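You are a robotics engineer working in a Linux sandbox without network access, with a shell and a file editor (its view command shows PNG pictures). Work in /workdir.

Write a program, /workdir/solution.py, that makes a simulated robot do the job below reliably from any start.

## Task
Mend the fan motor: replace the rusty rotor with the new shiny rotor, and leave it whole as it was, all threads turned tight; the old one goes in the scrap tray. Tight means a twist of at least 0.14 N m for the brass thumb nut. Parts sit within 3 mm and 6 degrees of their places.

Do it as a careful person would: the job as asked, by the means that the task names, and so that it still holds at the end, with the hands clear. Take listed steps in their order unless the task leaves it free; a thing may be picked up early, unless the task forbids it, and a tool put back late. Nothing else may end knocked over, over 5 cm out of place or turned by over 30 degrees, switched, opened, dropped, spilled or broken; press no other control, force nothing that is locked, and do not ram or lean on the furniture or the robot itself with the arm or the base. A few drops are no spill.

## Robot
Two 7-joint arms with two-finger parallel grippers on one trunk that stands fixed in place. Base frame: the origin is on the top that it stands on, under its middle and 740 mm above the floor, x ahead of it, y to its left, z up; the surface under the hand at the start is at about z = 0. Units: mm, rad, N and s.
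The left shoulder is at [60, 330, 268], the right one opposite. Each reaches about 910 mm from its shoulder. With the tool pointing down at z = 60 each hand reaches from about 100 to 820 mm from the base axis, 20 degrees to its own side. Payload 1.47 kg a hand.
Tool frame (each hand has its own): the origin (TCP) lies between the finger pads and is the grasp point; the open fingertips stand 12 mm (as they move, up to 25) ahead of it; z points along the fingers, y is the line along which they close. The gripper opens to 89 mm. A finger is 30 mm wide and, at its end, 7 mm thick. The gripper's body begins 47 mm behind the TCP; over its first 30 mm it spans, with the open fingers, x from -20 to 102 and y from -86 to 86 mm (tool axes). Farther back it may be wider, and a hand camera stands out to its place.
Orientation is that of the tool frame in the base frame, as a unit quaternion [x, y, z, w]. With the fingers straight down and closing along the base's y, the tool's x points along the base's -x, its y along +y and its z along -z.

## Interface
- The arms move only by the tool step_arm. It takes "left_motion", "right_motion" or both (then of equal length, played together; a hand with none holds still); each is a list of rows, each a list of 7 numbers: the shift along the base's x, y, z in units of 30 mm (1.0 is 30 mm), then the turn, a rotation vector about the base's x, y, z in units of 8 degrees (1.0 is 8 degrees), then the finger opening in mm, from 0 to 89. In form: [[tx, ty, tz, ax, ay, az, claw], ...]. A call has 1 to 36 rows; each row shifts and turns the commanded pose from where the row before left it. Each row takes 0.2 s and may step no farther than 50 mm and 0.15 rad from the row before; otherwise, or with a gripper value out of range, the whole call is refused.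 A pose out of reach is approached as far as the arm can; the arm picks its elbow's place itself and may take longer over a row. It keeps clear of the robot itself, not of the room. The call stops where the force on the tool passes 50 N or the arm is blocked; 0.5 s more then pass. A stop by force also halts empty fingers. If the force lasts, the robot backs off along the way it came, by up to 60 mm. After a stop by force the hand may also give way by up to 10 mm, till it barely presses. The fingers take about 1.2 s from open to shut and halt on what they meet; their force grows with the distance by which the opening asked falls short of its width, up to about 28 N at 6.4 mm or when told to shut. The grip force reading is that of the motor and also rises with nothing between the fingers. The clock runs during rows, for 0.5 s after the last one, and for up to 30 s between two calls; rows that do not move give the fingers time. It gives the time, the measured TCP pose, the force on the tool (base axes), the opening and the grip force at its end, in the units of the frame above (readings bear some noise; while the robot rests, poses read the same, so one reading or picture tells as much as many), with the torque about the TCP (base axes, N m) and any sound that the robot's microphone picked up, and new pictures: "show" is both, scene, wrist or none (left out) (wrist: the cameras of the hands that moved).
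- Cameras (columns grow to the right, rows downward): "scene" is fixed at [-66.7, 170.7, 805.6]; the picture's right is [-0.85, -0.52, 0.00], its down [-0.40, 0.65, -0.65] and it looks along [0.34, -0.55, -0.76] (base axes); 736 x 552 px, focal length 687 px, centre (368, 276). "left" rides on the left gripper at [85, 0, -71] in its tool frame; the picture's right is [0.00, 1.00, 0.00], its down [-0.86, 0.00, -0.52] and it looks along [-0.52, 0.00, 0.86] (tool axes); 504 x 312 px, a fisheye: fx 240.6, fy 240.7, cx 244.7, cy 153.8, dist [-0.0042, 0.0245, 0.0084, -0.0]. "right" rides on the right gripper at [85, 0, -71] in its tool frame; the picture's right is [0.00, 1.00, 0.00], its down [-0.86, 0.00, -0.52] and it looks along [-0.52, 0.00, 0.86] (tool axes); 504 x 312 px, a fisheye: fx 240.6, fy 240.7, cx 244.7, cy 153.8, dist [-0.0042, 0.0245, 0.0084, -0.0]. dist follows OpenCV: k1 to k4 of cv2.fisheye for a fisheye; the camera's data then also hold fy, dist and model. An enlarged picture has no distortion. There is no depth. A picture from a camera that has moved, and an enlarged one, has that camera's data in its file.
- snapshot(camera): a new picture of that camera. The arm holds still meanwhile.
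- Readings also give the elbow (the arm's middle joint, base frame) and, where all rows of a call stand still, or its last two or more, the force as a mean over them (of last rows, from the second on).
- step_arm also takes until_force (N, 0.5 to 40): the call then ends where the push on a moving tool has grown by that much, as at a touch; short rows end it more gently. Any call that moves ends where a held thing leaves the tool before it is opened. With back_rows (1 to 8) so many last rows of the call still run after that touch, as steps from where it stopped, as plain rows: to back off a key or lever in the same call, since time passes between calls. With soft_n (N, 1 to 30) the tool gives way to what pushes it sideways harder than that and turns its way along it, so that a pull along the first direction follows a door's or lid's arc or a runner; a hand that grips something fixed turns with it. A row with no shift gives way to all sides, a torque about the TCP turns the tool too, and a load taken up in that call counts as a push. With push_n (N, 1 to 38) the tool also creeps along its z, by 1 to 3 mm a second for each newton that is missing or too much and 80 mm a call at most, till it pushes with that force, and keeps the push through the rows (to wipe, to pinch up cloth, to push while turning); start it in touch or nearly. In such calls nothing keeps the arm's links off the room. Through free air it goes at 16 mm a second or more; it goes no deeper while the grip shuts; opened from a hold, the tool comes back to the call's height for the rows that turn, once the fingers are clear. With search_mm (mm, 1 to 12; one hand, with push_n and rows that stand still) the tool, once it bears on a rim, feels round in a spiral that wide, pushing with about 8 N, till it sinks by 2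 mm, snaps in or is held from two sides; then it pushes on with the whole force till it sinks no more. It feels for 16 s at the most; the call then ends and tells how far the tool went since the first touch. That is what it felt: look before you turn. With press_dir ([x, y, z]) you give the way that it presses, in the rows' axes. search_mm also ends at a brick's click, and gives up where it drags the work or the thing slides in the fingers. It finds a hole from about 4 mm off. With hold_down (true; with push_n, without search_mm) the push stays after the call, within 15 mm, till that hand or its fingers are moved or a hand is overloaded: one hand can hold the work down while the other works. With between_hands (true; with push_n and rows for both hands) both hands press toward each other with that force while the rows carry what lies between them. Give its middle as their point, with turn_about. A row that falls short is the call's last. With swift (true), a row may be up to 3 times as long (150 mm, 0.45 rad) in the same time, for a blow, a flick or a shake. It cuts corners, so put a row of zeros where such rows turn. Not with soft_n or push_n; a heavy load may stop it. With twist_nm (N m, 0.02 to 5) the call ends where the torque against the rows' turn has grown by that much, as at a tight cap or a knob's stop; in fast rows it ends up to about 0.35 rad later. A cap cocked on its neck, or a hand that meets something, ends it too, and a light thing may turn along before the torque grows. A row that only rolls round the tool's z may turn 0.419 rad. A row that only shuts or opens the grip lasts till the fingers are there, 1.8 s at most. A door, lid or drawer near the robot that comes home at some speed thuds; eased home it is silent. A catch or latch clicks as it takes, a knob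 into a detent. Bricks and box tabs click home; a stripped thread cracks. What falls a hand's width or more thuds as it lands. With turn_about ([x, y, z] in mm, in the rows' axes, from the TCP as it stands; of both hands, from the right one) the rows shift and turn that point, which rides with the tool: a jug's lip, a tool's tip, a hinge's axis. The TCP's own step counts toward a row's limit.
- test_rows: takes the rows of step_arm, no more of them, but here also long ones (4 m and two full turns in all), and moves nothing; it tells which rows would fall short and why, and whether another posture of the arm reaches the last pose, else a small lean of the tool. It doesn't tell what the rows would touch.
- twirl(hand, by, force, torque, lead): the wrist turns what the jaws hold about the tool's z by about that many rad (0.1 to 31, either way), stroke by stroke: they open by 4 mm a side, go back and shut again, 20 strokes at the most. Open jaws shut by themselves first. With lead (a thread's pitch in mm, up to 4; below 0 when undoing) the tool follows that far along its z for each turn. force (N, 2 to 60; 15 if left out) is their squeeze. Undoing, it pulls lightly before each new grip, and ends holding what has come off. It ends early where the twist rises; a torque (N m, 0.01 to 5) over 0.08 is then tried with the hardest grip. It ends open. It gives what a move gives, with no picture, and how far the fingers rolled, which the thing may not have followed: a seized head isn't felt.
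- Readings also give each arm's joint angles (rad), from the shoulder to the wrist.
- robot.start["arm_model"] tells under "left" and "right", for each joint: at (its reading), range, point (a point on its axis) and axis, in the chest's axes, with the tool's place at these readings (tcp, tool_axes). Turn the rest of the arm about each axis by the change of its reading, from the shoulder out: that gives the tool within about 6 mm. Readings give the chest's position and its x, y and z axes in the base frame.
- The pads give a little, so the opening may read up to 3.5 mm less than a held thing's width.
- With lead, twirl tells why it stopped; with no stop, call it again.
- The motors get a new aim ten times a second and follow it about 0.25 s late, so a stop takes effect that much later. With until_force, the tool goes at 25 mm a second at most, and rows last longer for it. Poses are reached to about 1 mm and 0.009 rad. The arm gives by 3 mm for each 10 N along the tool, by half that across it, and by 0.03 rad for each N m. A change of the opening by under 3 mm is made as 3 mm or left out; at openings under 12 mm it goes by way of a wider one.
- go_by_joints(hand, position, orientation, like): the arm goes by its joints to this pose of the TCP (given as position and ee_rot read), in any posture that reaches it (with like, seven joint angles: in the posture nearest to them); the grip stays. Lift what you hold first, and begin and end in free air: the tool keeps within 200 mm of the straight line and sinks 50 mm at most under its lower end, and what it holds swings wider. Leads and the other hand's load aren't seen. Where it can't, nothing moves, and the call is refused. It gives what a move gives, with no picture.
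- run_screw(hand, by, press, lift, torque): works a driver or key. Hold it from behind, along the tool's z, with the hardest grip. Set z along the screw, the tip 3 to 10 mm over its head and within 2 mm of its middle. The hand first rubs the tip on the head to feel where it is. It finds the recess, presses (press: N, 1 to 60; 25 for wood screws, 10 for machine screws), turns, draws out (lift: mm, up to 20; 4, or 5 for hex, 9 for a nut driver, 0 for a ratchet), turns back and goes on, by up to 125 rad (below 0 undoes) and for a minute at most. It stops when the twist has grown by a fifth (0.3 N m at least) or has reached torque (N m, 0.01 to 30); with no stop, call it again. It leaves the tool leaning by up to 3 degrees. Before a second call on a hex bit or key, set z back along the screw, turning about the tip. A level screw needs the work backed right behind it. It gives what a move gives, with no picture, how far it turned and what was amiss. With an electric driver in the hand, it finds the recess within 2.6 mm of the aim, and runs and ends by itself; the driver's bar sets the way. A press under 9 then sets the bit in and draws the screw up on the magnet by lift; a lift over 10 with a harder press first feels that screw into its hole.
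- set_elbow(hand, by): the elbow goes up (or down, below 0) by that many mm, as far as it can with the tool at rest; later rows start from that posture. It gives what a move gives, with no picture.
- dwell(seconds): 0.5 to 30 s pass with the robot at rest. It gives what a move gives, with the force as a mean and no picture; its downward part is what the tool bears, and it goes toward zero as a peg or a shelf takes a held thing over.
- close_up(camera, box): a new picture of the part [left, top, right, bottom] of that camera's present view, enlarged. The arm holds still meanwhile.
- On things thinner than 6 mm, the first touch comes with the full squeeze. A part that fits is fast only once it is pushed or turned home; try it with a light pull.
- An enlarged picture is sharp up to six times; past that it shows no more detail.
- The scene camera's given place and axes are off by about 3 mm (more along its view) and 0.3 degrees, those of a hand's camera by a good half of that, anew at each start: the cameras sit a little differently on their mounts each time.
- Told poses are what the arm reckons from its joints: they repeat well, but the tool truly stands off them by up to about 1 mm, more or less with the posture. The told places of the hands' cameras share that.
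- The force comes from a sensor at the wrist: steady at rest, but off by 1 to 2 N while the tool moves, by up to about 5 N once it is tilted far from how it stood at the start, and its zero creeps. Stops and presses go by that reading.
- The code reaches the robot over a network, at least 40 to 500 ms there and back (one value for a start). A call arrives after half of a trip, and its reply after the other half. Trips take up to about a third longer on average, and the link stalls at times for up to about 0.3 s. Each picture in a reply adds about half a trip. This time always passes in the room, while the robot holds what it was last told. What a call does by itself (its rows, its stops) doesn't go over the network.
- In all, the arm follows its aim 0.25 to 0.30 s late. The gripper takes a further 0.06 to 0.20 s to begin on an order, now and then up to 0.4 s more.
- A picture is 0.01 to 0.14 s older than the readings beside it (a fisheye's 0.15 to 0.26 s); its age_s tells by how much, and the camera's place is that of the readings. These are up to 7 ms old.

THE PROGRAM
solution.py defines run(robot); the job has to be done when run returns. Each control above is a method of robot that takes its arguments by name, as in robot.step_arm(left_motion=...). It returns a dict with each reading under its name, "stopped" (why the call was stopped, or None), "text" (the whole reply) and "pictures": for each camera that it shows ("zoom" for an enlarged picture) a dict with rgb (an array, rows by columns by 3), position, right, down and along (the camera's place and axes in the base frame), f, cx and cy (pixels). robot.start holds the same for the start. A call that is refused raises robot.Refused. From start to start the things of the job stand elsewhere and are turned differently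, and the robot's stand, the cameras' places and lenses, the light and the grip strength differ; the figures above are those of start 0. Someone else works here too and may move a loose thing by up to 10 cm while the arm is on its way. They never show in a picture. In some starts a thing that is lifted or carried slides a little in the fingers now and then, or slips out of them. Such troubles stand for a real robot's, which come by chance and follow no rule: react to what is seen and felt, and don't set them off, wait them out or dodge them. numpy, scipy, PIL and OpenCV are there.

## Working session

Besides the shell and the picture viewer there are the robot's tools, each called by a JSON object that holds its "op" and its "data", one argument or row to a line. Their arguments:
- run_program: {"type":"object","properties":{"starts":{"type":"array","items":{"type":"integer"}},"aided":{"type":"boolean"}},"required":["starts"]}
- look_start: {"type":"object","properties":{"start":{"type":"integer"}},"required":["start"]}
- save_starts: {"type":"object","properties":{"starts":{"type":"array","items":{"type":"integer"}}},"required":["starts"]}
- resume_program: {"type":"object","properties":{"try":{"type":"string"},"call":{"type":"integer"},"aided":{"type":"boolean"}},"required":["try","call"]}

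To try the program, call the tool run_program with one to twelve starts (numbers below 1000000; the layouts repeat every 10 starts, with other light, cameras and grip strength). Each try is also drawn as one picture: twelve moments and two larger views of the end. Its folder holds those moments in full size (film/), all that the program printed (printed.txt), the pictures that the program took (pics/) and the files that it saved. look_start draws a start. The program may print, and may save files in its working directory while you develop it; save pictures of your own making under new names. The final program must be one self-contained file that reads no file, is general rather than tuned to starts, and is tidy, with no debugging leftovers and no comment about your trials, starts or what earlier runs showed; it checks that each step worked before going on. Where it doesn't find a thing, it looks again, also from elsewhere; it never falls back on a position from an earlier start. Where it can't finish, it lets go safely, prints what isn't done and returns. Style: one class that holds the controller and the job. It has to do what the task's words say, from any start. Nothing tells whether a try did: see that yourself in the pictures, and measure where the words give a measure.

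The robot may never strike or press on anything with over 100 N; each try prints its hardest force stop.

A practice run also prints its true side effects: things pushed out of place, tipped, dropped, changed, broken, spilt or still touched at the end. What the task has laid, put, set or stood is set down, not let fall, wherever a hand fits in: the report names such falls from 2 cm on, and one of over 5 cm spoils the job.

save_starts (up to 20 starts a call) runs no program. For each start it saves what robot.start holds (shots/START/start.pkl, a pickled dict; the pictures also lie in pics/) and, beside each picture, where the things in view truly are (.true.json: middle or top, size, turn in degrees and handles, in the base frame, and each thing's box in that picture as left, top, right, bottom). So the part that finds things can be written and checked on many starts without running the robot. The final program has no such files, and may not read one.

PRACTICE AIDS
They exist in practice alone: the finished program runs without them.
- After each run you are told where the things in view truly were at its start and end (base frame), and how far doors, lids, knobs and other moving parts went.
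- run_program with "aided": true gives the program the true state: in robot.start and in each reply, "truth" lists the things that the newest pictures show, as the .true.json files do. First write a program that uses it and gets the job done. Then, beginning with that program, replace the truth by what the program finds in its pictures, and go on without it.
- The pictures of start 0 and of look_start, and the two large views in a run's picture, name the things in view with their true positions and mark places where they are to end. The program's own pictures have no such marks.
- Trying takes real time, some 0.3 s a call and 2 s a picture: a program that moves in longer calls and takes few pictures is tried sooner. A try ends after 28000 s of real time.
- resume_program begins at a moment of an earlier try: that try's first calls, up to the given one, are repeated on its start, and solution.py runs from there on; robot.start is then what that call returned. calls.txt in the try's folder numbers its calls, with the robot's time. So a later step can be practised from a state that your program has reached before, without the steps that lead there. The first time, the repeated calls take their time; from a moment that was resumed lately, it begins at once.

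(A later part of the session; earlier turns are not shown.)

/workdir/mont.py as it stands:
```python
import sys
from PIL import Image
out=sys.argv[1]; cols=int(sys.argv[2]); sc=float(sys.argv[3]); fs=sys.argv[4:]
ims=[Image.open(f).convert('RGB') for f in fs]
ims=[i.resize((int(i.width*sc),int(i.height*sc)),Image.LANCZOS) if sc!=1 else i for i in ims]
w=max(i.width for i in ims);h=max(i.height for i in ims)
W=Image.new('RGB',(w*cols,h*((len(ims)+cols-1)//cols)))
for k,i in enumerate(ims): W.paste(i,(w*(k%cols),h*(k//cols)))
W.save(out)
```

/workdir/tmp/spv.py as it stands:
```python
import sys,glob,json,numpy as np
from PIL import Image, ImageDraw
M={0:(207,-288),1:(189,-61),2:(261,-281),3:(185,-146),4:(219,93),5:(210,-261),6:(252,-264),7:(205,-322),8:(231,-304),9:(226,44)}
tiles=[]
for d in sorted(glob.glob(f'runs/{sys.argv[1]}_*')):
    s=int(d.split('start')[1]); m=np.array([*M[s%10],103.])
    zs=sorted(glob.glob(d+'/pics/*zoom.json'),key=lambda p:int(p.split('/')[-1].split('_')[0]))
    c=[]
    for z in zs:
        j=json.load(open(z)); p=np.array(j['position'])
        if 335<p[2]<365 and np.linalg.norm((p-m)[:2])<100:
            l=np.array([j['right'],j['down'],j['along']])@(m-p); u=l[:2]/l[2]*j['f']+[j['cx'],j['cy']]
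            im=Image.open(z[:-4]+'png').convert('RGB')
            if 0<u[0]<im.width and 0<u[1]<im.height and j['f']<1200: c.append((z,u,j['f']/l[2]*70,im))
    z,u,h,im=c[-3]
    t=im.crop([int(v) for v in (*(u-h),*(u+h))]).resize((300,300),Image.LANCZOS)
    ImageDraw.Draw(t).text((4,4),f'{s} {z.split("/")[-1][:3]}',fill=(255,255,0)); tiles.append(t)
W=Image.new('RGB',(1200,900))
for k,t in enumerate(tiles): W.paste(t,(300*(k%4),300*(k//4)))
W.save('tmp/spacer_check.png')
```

{"op": "run_program", "data": {
  "starts": [208,209,210,211,212,213,214,215,216,217,218,219],
  "aided": false
}}

```text
start 208: the program ran to its end; ended at 767 s after 364 calls; force stops 0; side effects: none; picture: runs/061_start208/film.png
truly, at the start (base frame, mm): fan motor body middle [232.0, -304.0, 63.0], turned -104.0 degrees; shiny rotor middle [263.0, -70.0, 75.0], turned -77.0 degrees; motor end cover middle [232.0, -304.0, 111.0], turned -104.0 degrees; brass thumb nut middle [243.0, -257.0, 122.0], turned -104.0 degrees; brass thumb nut middle [220.0, -350.0, 122.0], turned -104.0 degrees; rusty rotor middle [232.0, -304.0, 103.0], turned -104.0 degrees; scrap tray top [231.0, -517.0, 4.0], turned -87.0 degrees; fan motor leaflet middle [470.0, -291.0, 133.0], turned -81.0 degrees; scrap tray middle [231.0, -517.0, 16.0], turned -87.0 degrees; motor parts rest middle [197.0, -28.0, 15.0], turned -77.0 degrees; blue work t-shirt middle [458.0, 139.0, 43.0], its own corners (two of the hem, then the upper outer ends) [[583.0, 84.0, 2.0], [464.0, 141.0, 1.0], [475.0, 272.0, 1.0], [480.0, 29.0, 1.0]], the middle of its top edge [338.0, 158.0, 4.0], 14% lying open
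truly, at the end (base frame, mm): fan motor body middle [231.0, -304.0, 63.0], turned -104.0 degrees; shiny rotor middle [232.0, -304.0, 103.0], turned -120.0 degrees; motor end cover middle [231.0, -304.0, 111.0], turned -104.0 degrees; brass thumb nut middle [243.0, -257.0, 123.0], turned 176.0 degrees; brass thumb nut middle [220.0, -350.0, 123.0], turned 179.0 degrees; rusty rotor middle [230.0, -505.0, 26.0], turned -177.0 degrees; scrap tray top [231.0, -517.0, 4.0], turned -87.0 degrees; fan motor leaflet middle [470.0, -291.0, 133.0], turned -81.0 degrees; motor parts rest middle [197.0, -29.0, 15.0], turned -77.0 degrees; scrap tray middle [231.0, -517.0, 16.0], turned -87.0 degrees; blue work t-shirt middle [458.0, 139.0, 43.0], its own corners (two of the hem, then the upper outer ends) [[583.0, 84.0, 2.0], [464.0, 141.0, 1.0], [475.0, 272.0, 1.0], [480.0, 29.0, 1.0]], the middle of its top edge [338.0, 158.0, 4.0], 14% lying open

start 209: the program ran to its end; ended at 789 s after 444 calls; force stops 0; side effects: none; picture: runs/061_start209/film.png
truly, at the start (base frame, mm): fan motor body middle [226.0, 43.0, 63.0], turned -112.0 degrees; shiny rotor middle [277.0, 247.0, 75.0], turned -92.0 degrees; motor end cover middle [226.0, 43.0, 111.0], turned -112.0 degrees; brass thumb nut middle [245.0, 88.0, 122.0], turned -112.0 degrees; brass thumb nut middle [208.0, -1.0, 122.0], turned -112.0 degrees; rusty rotor middle [226.0, 43.0, 103.0], turned -112.0 degrees; scrap tray top [169.0, -186.0, 4.0], turned -90.0 degrees; fan motor leaflet middle [459.0, 43.0, 133.0], turned -99.0 degrees; motor parts rest middle [224.0, 305.0, 15.0], turned -92.0 degrees; blue work t-shirt middle [516.0, 434.0, 43.0], its own corners (two of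 the hem, then the upper outer ends) [[626.0, 354.0, 2.0], [522.0, 435.0, 1.0], [560.0, 561.0, 1.0], [513.0, 322.0, 1.0]], the middle of its top edge [403.0, 479.0, 4.0], 14% lying open
truly, at the end (base frame, mm): fan motor body middle [226.0, 44.0, 63.0], turned -112.0 degrees; shiny rotor middle [226.0, 44.0, 103.0], turned -133.0 degrees; motor end cover middle [226.0, 44.0, 111.0], turned -112.0 degrees; brass thumb nut middle [244.0, 88.0, 123.0], turned 157.0 degrees; brass thumb nut middle [208.0, -1.0, 123.0], turned -130.0 degrees; rusty rotor middle [168.0, -174.0, 26.0], turned -180.0 degrees; scrap tray top [169.0, -186.0, 4.0], turned -90.0 degrees; fan motor leaflet middle [459.0, 43.0, 133.0], turned -99.0 degrees; motor parts rest middle [224.0, 305.0, 15.0], turned -92.0 degrees; scrap tray middle [169.0, -186.0, 16.0], turned -90.0 degrees
the cover slipped out of the fingers

start 210: the program ran to its end; ended at 799 s after 410 calls; force stops 0; side effects: none; picture: runs/061_start210/film.png
truly, at the start (base frame, mm): fan motor body middle [207.0, -288.0, 63.0], turned -92.0 degrees; shiny rotor middle [272.0, -86.0, 75.0], turned -88.0 degrees; motor end cover middle [207.0, -288.0, 111.0], turned -92.0 degrees; brass thumb nut middle [209.0, -241.0, 122.0], turned -92.0 degrees; brass thumb nut middle [206.0, -336.0, 122.0], turned -92.0 degrees; rusty rotor middle [207.0, -288.0, 103.0], turned -92.0 degrees; scrap tray top [231.0, -563.0, 4.0], turned -109.0 degrees; scrap tray middle [231.0, -563.0, 16.0], turned -109.0 degrees; fan motor leaflet middle [473.0, -287.0, 133.0], turned -84.0 degrees; blue work t-shirt middle [464.0, 145.0, 43.0], its own corners (two of the hem, then the upper outer ends) [[587.0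, 86.0, 2.0], [471.0, 148.0, 1.0], [486.0, 278.0, 1.0], [481.0, 35.0, 1.0]], the middle of its top edge [345.0, 170.0, 4.0], 14% lying open; motor parts rest middle [215.0, -34.0, 15.0], turned -88.0 degrees
truly, at the end (base frame, mm): fan motor body middle [206.0, -289.0, 63.0], turned -92.0 degrees; shiny rotor middle [207.0, -289.0, 103.0], turned -120.0 degrees; motor end cover middle [207.0, -289.0, 111.0], turned -92.0 degrees; brass thumb nut middle [208.0, -241.0, 123.0], turned 95.0 degrees; brass thumb nut middle [205.0, -337.0, 123.0], turned 178.0 degrees; rusty rotor middle [236.0, -550.0, 26.0], turned 161.0 degrees; scrap tray top [231.0, -563.0, 4.0], turned -109.0 degrees; fan motor leaflet middle [473.0, -287.0, 133.0], turned -84.0 degrees; motor parts rest middle [215.0, -34.0, 15.0], turned -88.0 degrees; scrap tray middle [231.0, -563.0, 16.0], turned -109.0 degrees; blue work t-shirt middle [464.0, 145.0, 43.0], its own corners (two of the hem, then the upper outer ends) [[587.0, 86.0, 2.0], [471.0, 148.0, 1.0], [486.0, 278.0, 1.0], [481.0, 35.0, 1.0]], the middle of its top edge [345.0, 170.0, 4.0], 14% lying open
the first nut slipped out of the fingers
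the first nut slipped out of the fingers

start 211: the program ran to its end; ended at 716 s after 411 calls; force stops 0; side effects: none; picture: runs/061_start211/film.png
truly, at the start (base frame, mm): fan motor body middle [189.0, -61.0, 63.0], turned -91.0 degrees; shiny rotor middle [203.0, 101.0, 75.0], turned -85.0 degrees; motor end cover middle [189.0, -61.0, 111.0], turned -91.0 degrees; brass thumb nut middle [191.0, -13.0, 122.0], turned -91.0 degrees; brass thumb nut middle [188.0, -109.0, 122.0], turned -91.0 degrees; rusty rotor middle [189.0, -61.0, 103.0], turned -91.0 degrees; scrap tray top [250.0, -376.0, 4.0], turned -84.0 degrees; fan motor leaflet middle [422.0, -18.0, 133.0], turned -80.0 degrees; scrap tray middle [250.0, -376.0, 16.0], turned -84.0 degrees
truly, at the end (base frame, mm): fan motor body middle [189.0, -61.0, 63.0], turned -91.0 degrees; shiny rotor middle [189.0, -61.0, 103.0], turned -91.0 degrees; motor end cover middle [190.0, -61.0, 111.0], turned -91.0 degrees; brass thumb nut middle [190.0, -13.0, 123.0], turned -163.0 degrees; brass thumb nut middle [188.0, -109.0, 123.0], turned -168.0 degrees; rusty rotor middle [252.0, -362.0, 26.0], turned -173.0 degrees; scrap tray top [250.0, -376.0, 4.0], turned -84.0 degrees; fan motor leaflet middle [422.0, -18.0, 133.0], turned -80.0 degrees; motor parts rest middle [143.0, 151.0, 15.0], turned -85.0 degrees; blue work t-shirt middle [436.0, 358.0, 43.0], its own corners (two of the hem, then the upper outer ends) [[560.0, 302.0, 2.0], [442.0, 360.0, 1.0], [454.0, 491.0, 1.0], [456.0, 247.0, 1.0]], the middle of its top edge [316.0, 379.0, 4.0], 14% lying open

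start 212: the program ran to its end; ended at 925 s after 422 calls; force stops 0; side effects: none; picture: runs/061_start212/film.png
truly, at the start (base frame, mm): fan motor body middle [261.0, -281.0, 63.0], turned -86.0 degrees; shiny rotor middle [268.0, -54.0, 75.0], turned -76.0 degrees; motor end cover middle [261.0, -281.0, 111.0], turned -86.0 degrees; brass thumb nut middle [258.0, -234.0, 122.0], turned -86.0 degrees; brass thumb nut middle [265.0, -329.0, 122.0], turned -86.0 degrees; rusty rotor middle [261.0, -281.0, 103.0], turned -86.0 degrees; scrap tray top [269.0, -518.0, 4.0], turned -81.0 degrees; scrap tray middle [269.0, -518.0, 16.0], turned -81.0 degrees; fan motor leaflet middle [465.0, -229.0, 133.0], turned -82.0 degrees; motor parts rest middle [201.0, -15.0, 15.0], turned -76.0 degrees; blue work t-shirt middle [457.0, 137.0, 43.0], its own corners (two of the hem, then the upper outer ends) [[582.0, 83.0, 2.0], [463.0, 140.0, 1.0], [474.0, 271.0, 1.0], [478.0, 27.0, 1.0]], the middle of its top edge [338.0, 157.0, 4.0], 14% lying open
truly, at the end (base frame, mm): fan motor body middle [261.0, -282.0, 63.0], turned -86.0 degrees; shiny rotor middle [261.0, -282.0, 103.0], turned -115.0 degrees; motor end cover middle [261.0, -282.0, 111.0], turned -86.0 degrees; brass thumb nut middle [257.0, -234.0, 123.0], turned -157.0 degrees; brass thumb nut middle [264.0, -330.0, 123.0], turned 179.0 degrees; rusty rotor middle [267.0, -505.0, 26.0], turned -170.0 degrees; scrap tray top [269.0, -518.0, 4.0], turned -81.0 degrees; fan motor leaflet middle [465.0, -229.0, 133.0], turned -82.0 degrees; motor parts rest middle [201.0, -15.0, 15.0], turned -76.0 degrees; scrap tray middle [269.0, -518.0, 16.0], turned -81.0 degrees; blue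 work t-shirt middle [457.0, 137.0, 43.0], its own corners (two of the hem, then the upper outer ends) [[582.0, 83.0, 2.0], [463.0, 140.0, 1.0], [474.0, 271.0, 1.0], [478.0, 27.0, 1.0]], the middle of its top edge [338.0, 157.0, 4.0], 14% lying open

start 213: the program ran to its end; ended at 806 s after 378 calls; force stops 0; side effects: none; picture: runs/061_start213/film.png
truly, at the start (base frame, mm): fan motor body middle [185.0, -146.0, 63.0], turned -70.0 degrees; shiny rotor middle [251.0, 100.0, 75.0], turned -87.0 degrees; motor end cover middle [185.0, -146.0, 111.0], turned -70.0 degrees; brass thumb nut middle [168.0, -101.0, 122.0], turned -70.0 degrees; brass thumb nut middle [201.0, -191.0, 122.0], turned -70.0 degrees; rusty rotor middle [185.0, -146.0, 103.0], turned -70.0 degrees; scrap tray top [192.0, -399.0, 4.0], turned -89.0 degrees; fan motor leaflet middle [430.0, -140.0, 133.0], turned -96.0 degrees; scrap tray middle [192.0, -399.0, 16.0], turned -89.0 degrees; motor parts rest middle [192.0, 152.0, 15.0], turned -87.0 degrees; blue work t-shirt middle [481.0, 287.0, 43.0], its own corners (two of the hem, then the upper outer ends) [[596.0, 214.0, 2.0], [487.0, 289.0, 1.0], [518.0, 417.0, 1.0], [485.0, 175.0, 1.0]], the middle of its top edge [366.0, 325.0, 4.0], 14% lying open
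truly, at the end (base frame, mm): fan motor body middle [184.0, -147.0, 63.0], turned -69.0 degrees; shiny rotor middle [184.0, -147.0, 103.0], turned -98.0 degrees; motor end cover middle [185.0, -147.0, 111.0], turned -70.0 degrees; brass thumb nut middle [167.0, -102.0, 123.0], turned 66.0 degrees; brass thumb nut middle [201.0, -192.0, 123.0], turned 140.0 degrees; rusty rotor middle [191.0, -412.0, 26.0], turned -178.0 degrees; scrap tray top [192.0, -399.0, 4.0], turned -89.0 degrees; fan motor leaflet middle [430.0, -140.0, 133.0], turned -96.0 degrees; motor parts rest middle [192.0, 152.0, 15.0], turned -87.0 degrees; scrap tray middle [192.0, -399.0, 16.0], turned -89.0 degrees; blue work t-shirt middle [481.0, 287.0, 43.0], its own corners (two of the hem, then the upper outer ends) [[596.0, 214.0, 2.0], [487.0, 289.0, 1.0], [518.0, 417.0, 1.0], [485.0, 175.0, 1.0]], the middle of its top edge [366.0, 325.0, 4.0], 14% lying open

start 214: the program ran to its end; ended at 791 s after 382 calls; force stops 0; side effects: none; picture: runs/061_start214/film.png
truly, at the start (base frame, mm): fan motor body middle [219.0, 93.0, 63.0], turned -84.0 degrees; shiny rotor middle [286.0, 328.0, 75.0], turned -94.0 degrees; motor end cover middle [219.0, 93.0, 111.0], turned -84.0 degrees; brass thumb nut middle [214.0, 141.0, 122.0], turned -84.0 degrees; brass thumb nut middle [225.0, 45.0, 122.0], turned -84.0 degrees; rusty rotor middle [219.0, 93.0, 103.0], turned -84.0 degrees; scrap tray top [186.0, -169.0, 4.0], turned -93.0 degrees; blue work t-shirt middle [518.0, 467.0, 43.0], its own corners (two of the hem, then the upper outer ends) [[629.0, 387.0, 2.0], [525.0, 468.0, 1.0], [562.0, 594.0, 1.0], [516.0, 355.0, 1.0]], the middle of its top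 edge [405.0, 511.0, 4.0], 14% lying open; fan motor leaflet middle [451.0, 85.0, 133.0], turned -94.0 degrees; motor parts rest middle [235.0, 387.0, 15.0], turned -94.0 degrees; scrap tray middle [186.0, -169.0, 16.0], turned -93.0 degrees
truly, at the end (base frame, mm): fan motor body middle [219.0, 93.0, 63.0], turned -84.0 degrees; shiny rotor middle [219.0, 93.0, 103.0], turned -155.0 degrees; motor end cover middle [219.0, 93.0, 111.0], turned -83.0 degrees; brass thumb nut middle [214.0, 141.0, 123.0], turned -156.0 degrees; brass thumb nut middle [225.0, 45.0, 123.0], turned -156.0 degrees; rusty rotor middle [185.0, -155.0, 26.0], turned 176.0 degrees; scrap tray top [186.0, -169.0, 4.0], turned -93.0 degrees; fan motor leaflet middle [451.0, 85.0, 133.0], turned -94.0 degrees; motor parts rest middle [235.0, 387.0, 15.0], turned -94.0 degrees; scrap tray middle [186.0, -169.0, 16.0], turned -93.0 degrees

start 215: the program ran to its end; ended at 798 s after 375 calls; force stops 0; side effects: none; picture: runs/061_start215/film.png
truly, at the start (base frame, mm): fan motor body middle [210.0, -261.0, 63.0], turned -92.0 degrees; shiny rotor middle [257.0, -70.0, 75.0], turned -70.0 degrees; motor end cover middle [210.0, -261.0, 111.0], turned -92.0 degrees; brass thumb nut middle [212.0, -213.0, 122.0], turned -92.0 degrees; brass thumb nut middle [209.0, -309.0, 122.0], turned -92.0 degrees; rusty rotor middle [210.0, -261.0, 103.0], turned -92.0 degrees; scrap tray top [253.0, -564.0, 4.0], turned -86.0 degrees; fan motor leaflet middle [485.0, -229.0, 133.0], turned -87.0 degrees; scrap tray middle [253.0, -564.0, 16.0], turned -86.0 degrees; blue work t-shirt middle [443.0, 166.0, 43.0], its own corners (two of the hem, then the upper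 outer ends) [[568.0, 113.0, 2.0], [449.0, 169.0, 1.0], [458.0, 300.0, 1.0], [466.0, 56.0, 1.0]], the middle of its top edge [323.0, 185.0, 4.0], 14% lying open; motor parts rest middle [186.0, -37.0, 15.0], turned -70.0 degrees
truly, at the end (base frame, mm): fan motor body middle [210.0, -261.0, 63.0], turned -92.0 degrees; shiny rotor middle [210.0, -261.0, 103.0], turned -99.0 degrees; motor end cover middle [210.0, -261.0, 111.0], turned -92.0 degrees; brass thumb nut middle [211.0, -213.0, 123.0], turned -172.0 degrees; brass thumb nut middle [208.0, -309.0, 123.0], turned 111.0 degrees; rusty rotor middle [253.0, -551.0, 26.0], turned -175.0 degrees; scrap tray top [253.0, -564.0, 4.0], turned -86.0 degrees; motor parts rest middle [186.0, -37.0, 15.0], turned -70.0 degrees; fan motor leaflet middle [485.0, -229.0, 133.0], turned -87.0 degrees; blue work t-shirt middle [443.0, 166.0, 43.0], its own corners (two of the hem, then the upper outer ends) [[568.0, 113.0, 2.0], [449.0, 169.0, 1.0], [458.0, 300.0, 1.0], [466.0, 56.0, 1.0]], the middle of its top edge [323.0, 185.0, 4.0], 14% lying open; scrap tray middle [253.0, -564.0, 16.0], turned -86.0 degrees

start 216: the program ran to its end; ended at 660 s after 364 calls; force stops 0; side effects: none; picture: runs/061_start216/film.png
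truly, at the start (base frame, mm): fan motor body middle [252.0, -264.0, 63.0], turned -78.0 degrees; shiny rotor middle [240.0, -85.0, 75.0], turned -90.0 degrees; motor end cover middle [252.0, -264.0, 111.0], turned -78.0 degrees; brass thumb nut middle [242.0, -217.0, 122.0], turned -78.0 degrees; brass thumb nut middle [262.0, -311.0, 122.0], turned -78.0 degrees; rusty rotor middle [252.0, -264.0, 103.0], turned -78.0 degrees; scrap tray top [281.0, -554.0, 4.0], turned -91.0 degrees; scrap tray middle [281.0, -554.0, 16.0], turned -91.0 degrees; motor parts rest middle [185.0, -30.0, 15.0], turned -90.0 degrees; fan motor leaflet middle [456.0, -293.0, 133.0], turned -88.0 degrees; blue work t-shirt middle [462.0, 152.0, 43.0], its own corners (two of the hem, then the upper outer ends) [[586.0, 96.0, 2.0], [468.0, 155.0, 1.0], [480.0, 285.0, 1.0], [482.0, 42.0, 1.0]], the middle of its top edge [343.0, 174.0, 4.0], 14% lying open
truly, at the end (base frame, mm): fan motor body middle [251.0, -264.0, 63.0], turned -78.0 degrees; shiny rotor middle [251.0, -264.0, 103.0], turned -125.0 degrees; motor end cover middle [252.0, -264.0, 111.0], turned -78.0 degrees; brass thumb nut middle [242.0, -217.0, 123.0], turned -150.0 degrees; brass thumb nut middle [261.0, -311.0, 123.0], turned -164.0 degrees; rusty rotor middle [282.0, -542.0, 26.0], turned 179.0 degrees; scrap tray top [281.0, -554.0, 4.0], turned -91.0 degrees; fan motor leaflet middle [456.0, -293.0, 133.0], turned -88.0 degrees; motor parts rest middle [185.0, -30.0, 15.0], turned -90.0 degrees; blue work t-shirt middle [462.0, 152.0, 43.0], its own corners (two of the hem, then the upper outer ends) [[586.0, 96.0, 2.0], [468.0, 155.0, 1.0], [480.0, 285.0, 1.0], [482.0, 42.0, 1.0]], the middle of its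 top edge [343.0, 174.0, 4.0], 14% lying open; scrap tray middle [281.0, -554.0, 16.0], turned -91.0 degrees

start 217: the program ran to its end; ended at 762 s after 374 calls; force stops 0; side effects: none; picture: runs/061_start217/film.png
truly, at the start (base frame, mm): fan motor body middle [205.0, -322.0, 63.0], turned -78.0 degrees; shiny rotor middle [229.0, -110.0, 75.0], turned -87.0 degrees; motor end cover middle [205.0, -322.0, 111.0], turned -78.0 degrees; brass thumb nut middle [194.0, -275.0, 122.0], turned -78.0 degrees; brass thumb nut middle [215.0, -368.0, 122.0], turned -78.0 degrees; rusty rotor middle [205.0, -322.0, 103.0], turned -78.0 degrees; scrap tray top [202.0, -551.0, 4.0], turned -66.0 degrees; blue work t-shirt middle [473.0, 119.0, 43.0], its own corners (two of the hem, then the upper outer ends) [[592.0, 53.0, 2.0], [479.0, 121.0, 1.0], [501.0, 250.0, 1.0], [484.0, 7.0, 1.0]], the middle of its top edge [355.0, 150.0, 4.0], 14% lying open; fan motor leaflet middle [470.0, -298.0, 133.0], turned -73.0 degrees; motor parts rest middle [171.0, -57.0, 15.0], turned -87.0 degrees; scrap tray middle [202.0, -551.0, 16.0], turned -66.0 degrees
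truly, at the end (base frame, mm): fan motor body middle [203.0, -322.0, 63.0], turned -78.0 degrees; shiny rotor middle [204.0, -322.0, 103.0], turned -137.0 degrees; motor end cover middle [203.0, -322.0, 111.0], turned -77.0 degrees; brass thumb nut middle [193.0, -275.0, 123.0], turned -173.0 degrees; brass thumb nut middle [214.0, -369.0, 123.0], turned -159.0 degrees; rusty rotor middle [207.0, -562.0, 26.0], turned -156.0 degrees; scrap tray top [202.0, -551.0, 4.0], turned -66.0 degrees; fan motor leaflet middle [470.0, -298.0, 133.0], turned -73.0 degrees; motor parts rest middle [171.0, -57.0, 15.0], turned -87.0 degrees; scrap tray middle [202.0, -551.0, 16.0], turned -66.0 degrees; brown return box front wall middle [155.0, -293.0, -148.0], turned to -0.0 degrees (shut 90.0, open 0.0); brown return box middle [251.0, -292.0, -148.0], turned -89.0 degrees; brown return box wall top middle [128.0, -293.0, -148.0], turned to -0.0 degrees (shut 90.0, open 0.0); brown return box inner wall middle [101.0, -294.0, -148.0], turned to -0.0 degrees (shut 90.0, open 0.0); brown return box left front ear middle [152.0, -178.0, -148.0], turned to -0.0 degrees (shut 90.0, open 0.0); blue work t-shirt middle [473.0, 119.0, 43.0], its own corners (two of the hem, then the upper outer ends) [[592.0, 53.0, 2.0], [479.0, 121.0, 1.0], [501.0, 250.0, 1.0], [484.0, 7.0, 1.0]], the middle of its top edge [355.0, 150.0, 4.0], 14% lying open
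truly, parts that move: brown return box front wall turns from 90 (shut) to 0 (open) degrees: -0 at the start, -0 to -0 on the way, -0 at the end; brown return box wall top turns from 90 (shut) to 0 (open) degrees: -0 at the start, -0 to -0 on the way, -0 at the end; brown return box right front ear turns from 90 (shut) to 0 (open) degrees: -0 at the start, -0 to -0 on the way, -0 at the end; brown return box inner wall turns from 90 (shut) to 0 (open) degrees: -0 at the start, -0 to -0 on the way, -0 at the end; brown return box left front ear turns from 90 (shut) to 0 (open) degrees: -0 at the start, -0 to -0 on the way, -0 at the end

start 218: the program ran to its end; ended at 730 s after 373 calls; force stops 0; side effects: none; picture: runs/061_start218/film.png
truly, at the start (base frame, mm): fan motor body middle [232.0, -304.0, 63.0], turned -104.0 degrees; shiny rotor middle [263.0, -70.0, 75.0], turned -77.0 degrees; motor end cover middle [232.0, -304.0, 111.0], turned -104.0 degrees; brass thumb nut middle [243.0, -257.0, 122.0], turned -104.0 degrees; brass thumb nut middle [220.0, -350.0, 122.0], turned -104.0 degrees; rusty rotor middle [232.0, -304.0, 103.0], turned -104.0 degrees; scrap tray top [231.0, -517.0, 4.0], turned -87.0 degrees; scrap tray middle [231.0, -517.0, 16.0], turned -87.0 degrees; fan motor leaflet middle [470.0, -291.0, 133.0], turned -81.0 degrees; blue work t-shirt middle [458.0, 139.0, 43.0], its own corners (two of the hem, then the upper outer ends) [[583.0, 84.0, 2.0], [464.0, 141.0, 1.0], [475.0, 272.0, 1.0], [480.0, 29.0, 1.0]], the middle of its top edge [338.0, 158.0, 4.0], 14% lying open; motor parts rest middle [197.0, -28.0, 15.0], turned -77.0 degrees
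truly, at the end (base frame, mm): fan motor body middle [232.0, -304.0, 63.0], turned -104.0 degrees; shiny rotor middle [232.0, -303.0, 103.0], turned -119.0 degrees; motor end cover middle [232.0, -303.0, 111.0], turned -103.0 degrees; brass thumb nut middle [244.0, -257.0, 123.0], turned 179.0 degrees; brass thumb nut middle [221.0, -350.0, 123.0], turned 177.0 degrees; rusty rotor middle [230.0, -502.0, 26.0], turned -177.0 degrees; scrap tray top [231.0, -517.0, 4.0], turned -87.0 degrees; fan motor leaflet middle [470.0, -291.0, 133.0], turned -81.0 degrees; motor parts rest middle [197.0, -29.0, 15.0], turned -77.0 degrees; scrap tray middle [231.0, -517.0, 16.0], turned -87.0 degrees; blue work t-shirt middle [458.0, 139.0, 43.0], its own corners (two of the hem, then the upper outer ends) [[583.0, 84.0, 2.0], [464.0, 141.0, 1.0], [475.0, 272.0, 1.0], [480.0, 29.0, 1.0]], the middle of its top edge [338.0, 158.0, 4.0], 14% lying open

start 219: the program ran to its end; ended at 900 s after 448 calls; force stops 0; side effects: none; picture: runs/061_start219/film.png
truly, at the start (base frame, mm): fan motor body middle [226.0, 43.0, 63.0], turned -112.0 degrees; shiny rotor middle [277.0, 247.0, 75.0], turned -92.0 degrees; motor end cover middle [226.0, 43.0, 111.0], turned -112.0 degrees; brass thumb nut middle [245.0, 88.0, 122.0], turned -112.0 degrees; brass thumb nut middle [208.0, -1.0, 122.0], turned -112.0 degrees; rusty rotor middle [226.0, 43.0, 103.0], turned -112.0 degrees; scrap tray top [169.0, -186.0, 4.0], turned -90.0 degrees; fan motor leaflet middle [459.0, 43.0, 133.0], turned -99.0 degrees; blue work t-shirt middle [516.0, 434.0, 43.0], its own corners (two of the hem, then the upper outer ends) [[626.0, 354.0, 2.0], [522.0,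 435.0, 1.0], [560.0, 561.0, 1.0], [513.0, 322.0, 1.0]], the middle of its top edge [403.0, 479.0, 4.0], 14% lying open; motor parts rest middle [224.0, 305.0, 15.0], turned -92.0 degrees
truly, at the end (base frame, mm): fan motor body middle [226.0, 43.0, 63.0], turned -113.0 degrees; shiny rotor middle [226.0, 44.0, 103.0], turned -136.0 degrees; motor end cover middle [226.0, 44.0, 111.0], turned -113.0 degrees; brass thumb nut middle [244.0, 88.0, 123.0], turned 171.0 degrees; brass thumb nut middle [207.0, -1.0, 123.0], turned 178.0 degrees; rusty rotor middle [170.0, -173.0, 26.0], turned 180.0 degrees; scrap tray top [169.0, -186.0, 4.0], turned -90.0 degrees; fan motor leaflet middle [459.0, 43.0, 133.0], turned -99.0 degrees; motor parts rest middle [224.0, 305.0, 15.0], turned -92.0 degrees; scrap tray middle [169.0, -186.0, 16.0], turned -90.0 degrees
```

```bash
cd /workdir && python - <<'P'
s=open('tmp/spv.py').read()
s=s.replace("    z,u,h,im=c[-3]\n","""    def copper(e):
        a=np.asarray(e[3].crop([int(v) for v in (*(e[1]-e[2]/2.2),*(e[1]+e[2]/2.2))])).astype(float)+1
        return np.mean((a[...,0]>1.7*a[...,1])&(a[...,1]>1.5*a[...,2])&(a[...,0]>70))
    z,u,h,im=[e for e in c if copper(e)>0.03][-1]
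""")
open('tmp/spv2.py','w').write(s.replace('spacer_check','spacer_check2'))
P
python tmp/spv2.py 061; python mont.py tmp/ends061.png 4 0.5 runs/061_*/film/11_*.png; grep -l Stopped runs/058_*/printed.txt runs/061_*/printed.txt; grep -c slipped runs/058_*/printed.txt runs/061_*/printed.txt | grep -v ':0'; md5sum solution.py runs/061_start208/solution.py
```

```text
runs/058_start198/printed.txt:1
runs/058_start199/printed.txt:2
runs/058_start204/printed.txt:1
runs/061_start209/printed.txt:1
runs/061_start210/printed.txt:2
c98db4d335b697118b2c5aad5d3277e7  solution.py
c98db4d335b697118b2c5aad5d3277e7  runs/061_start208/solution.py
```

View /workdir/tmp/spacer_check2.png

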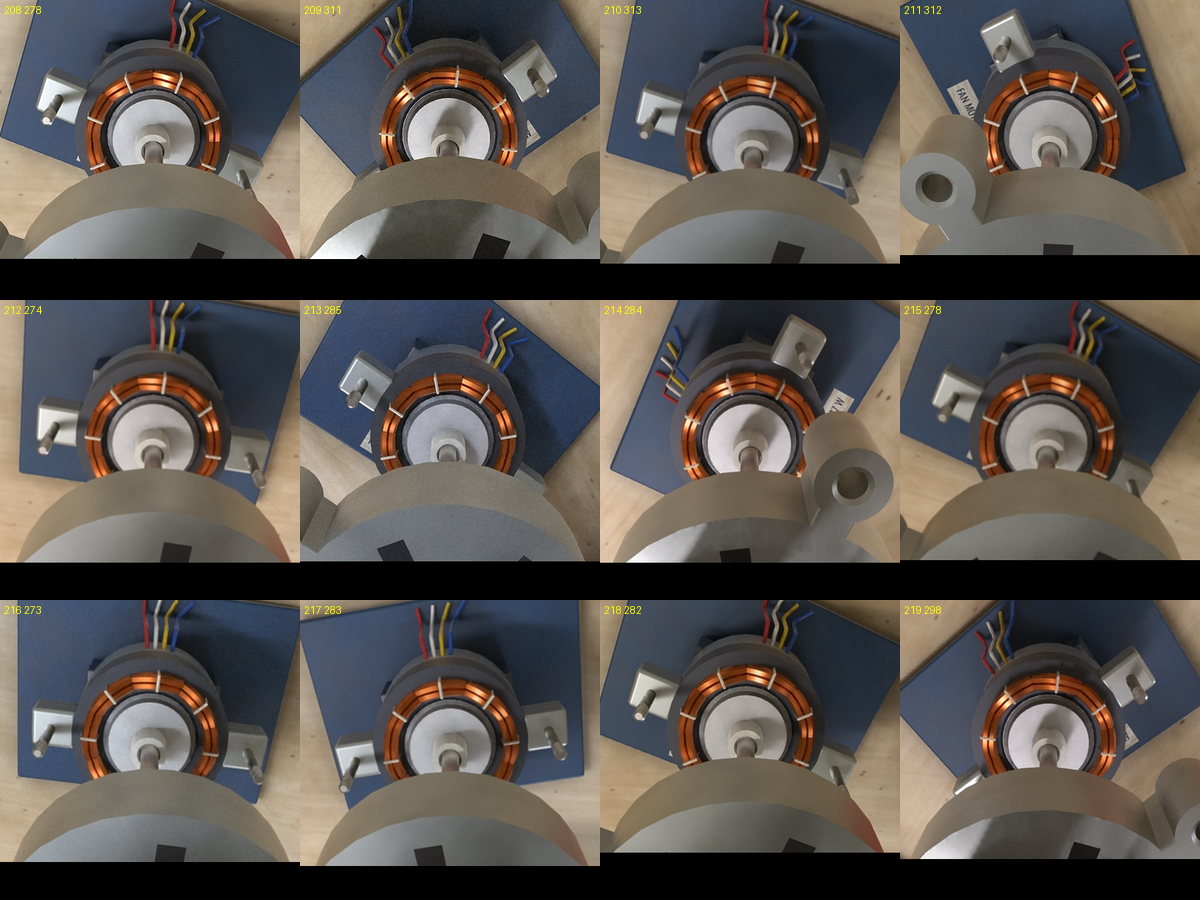

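View /workdir/tmp/ends061.png

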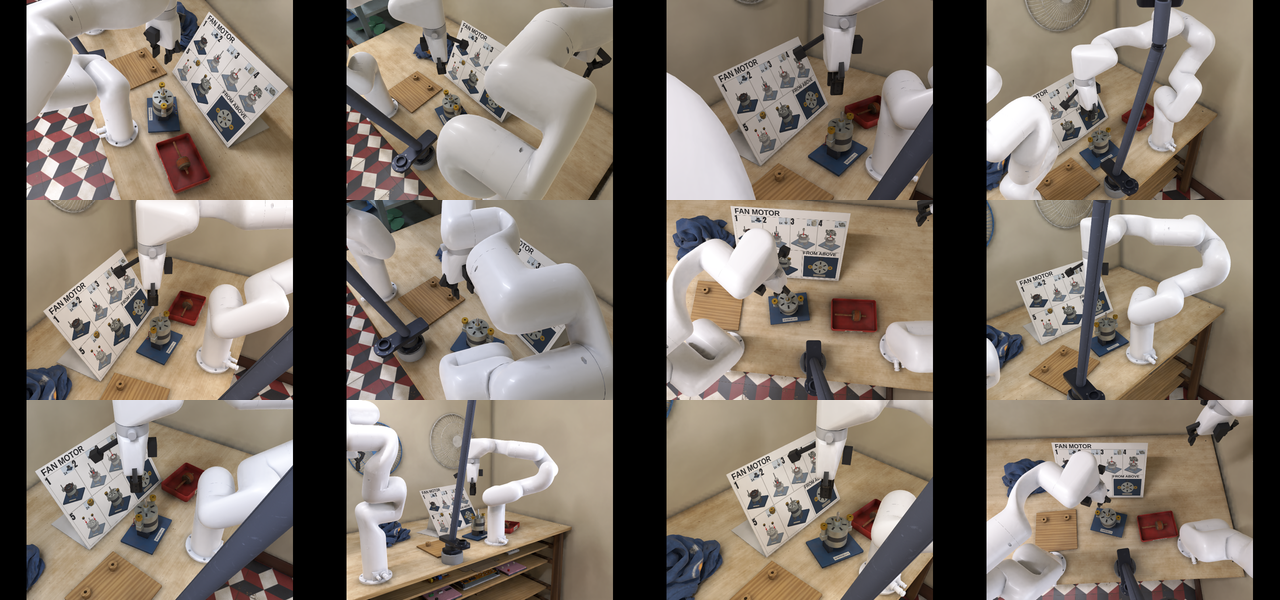

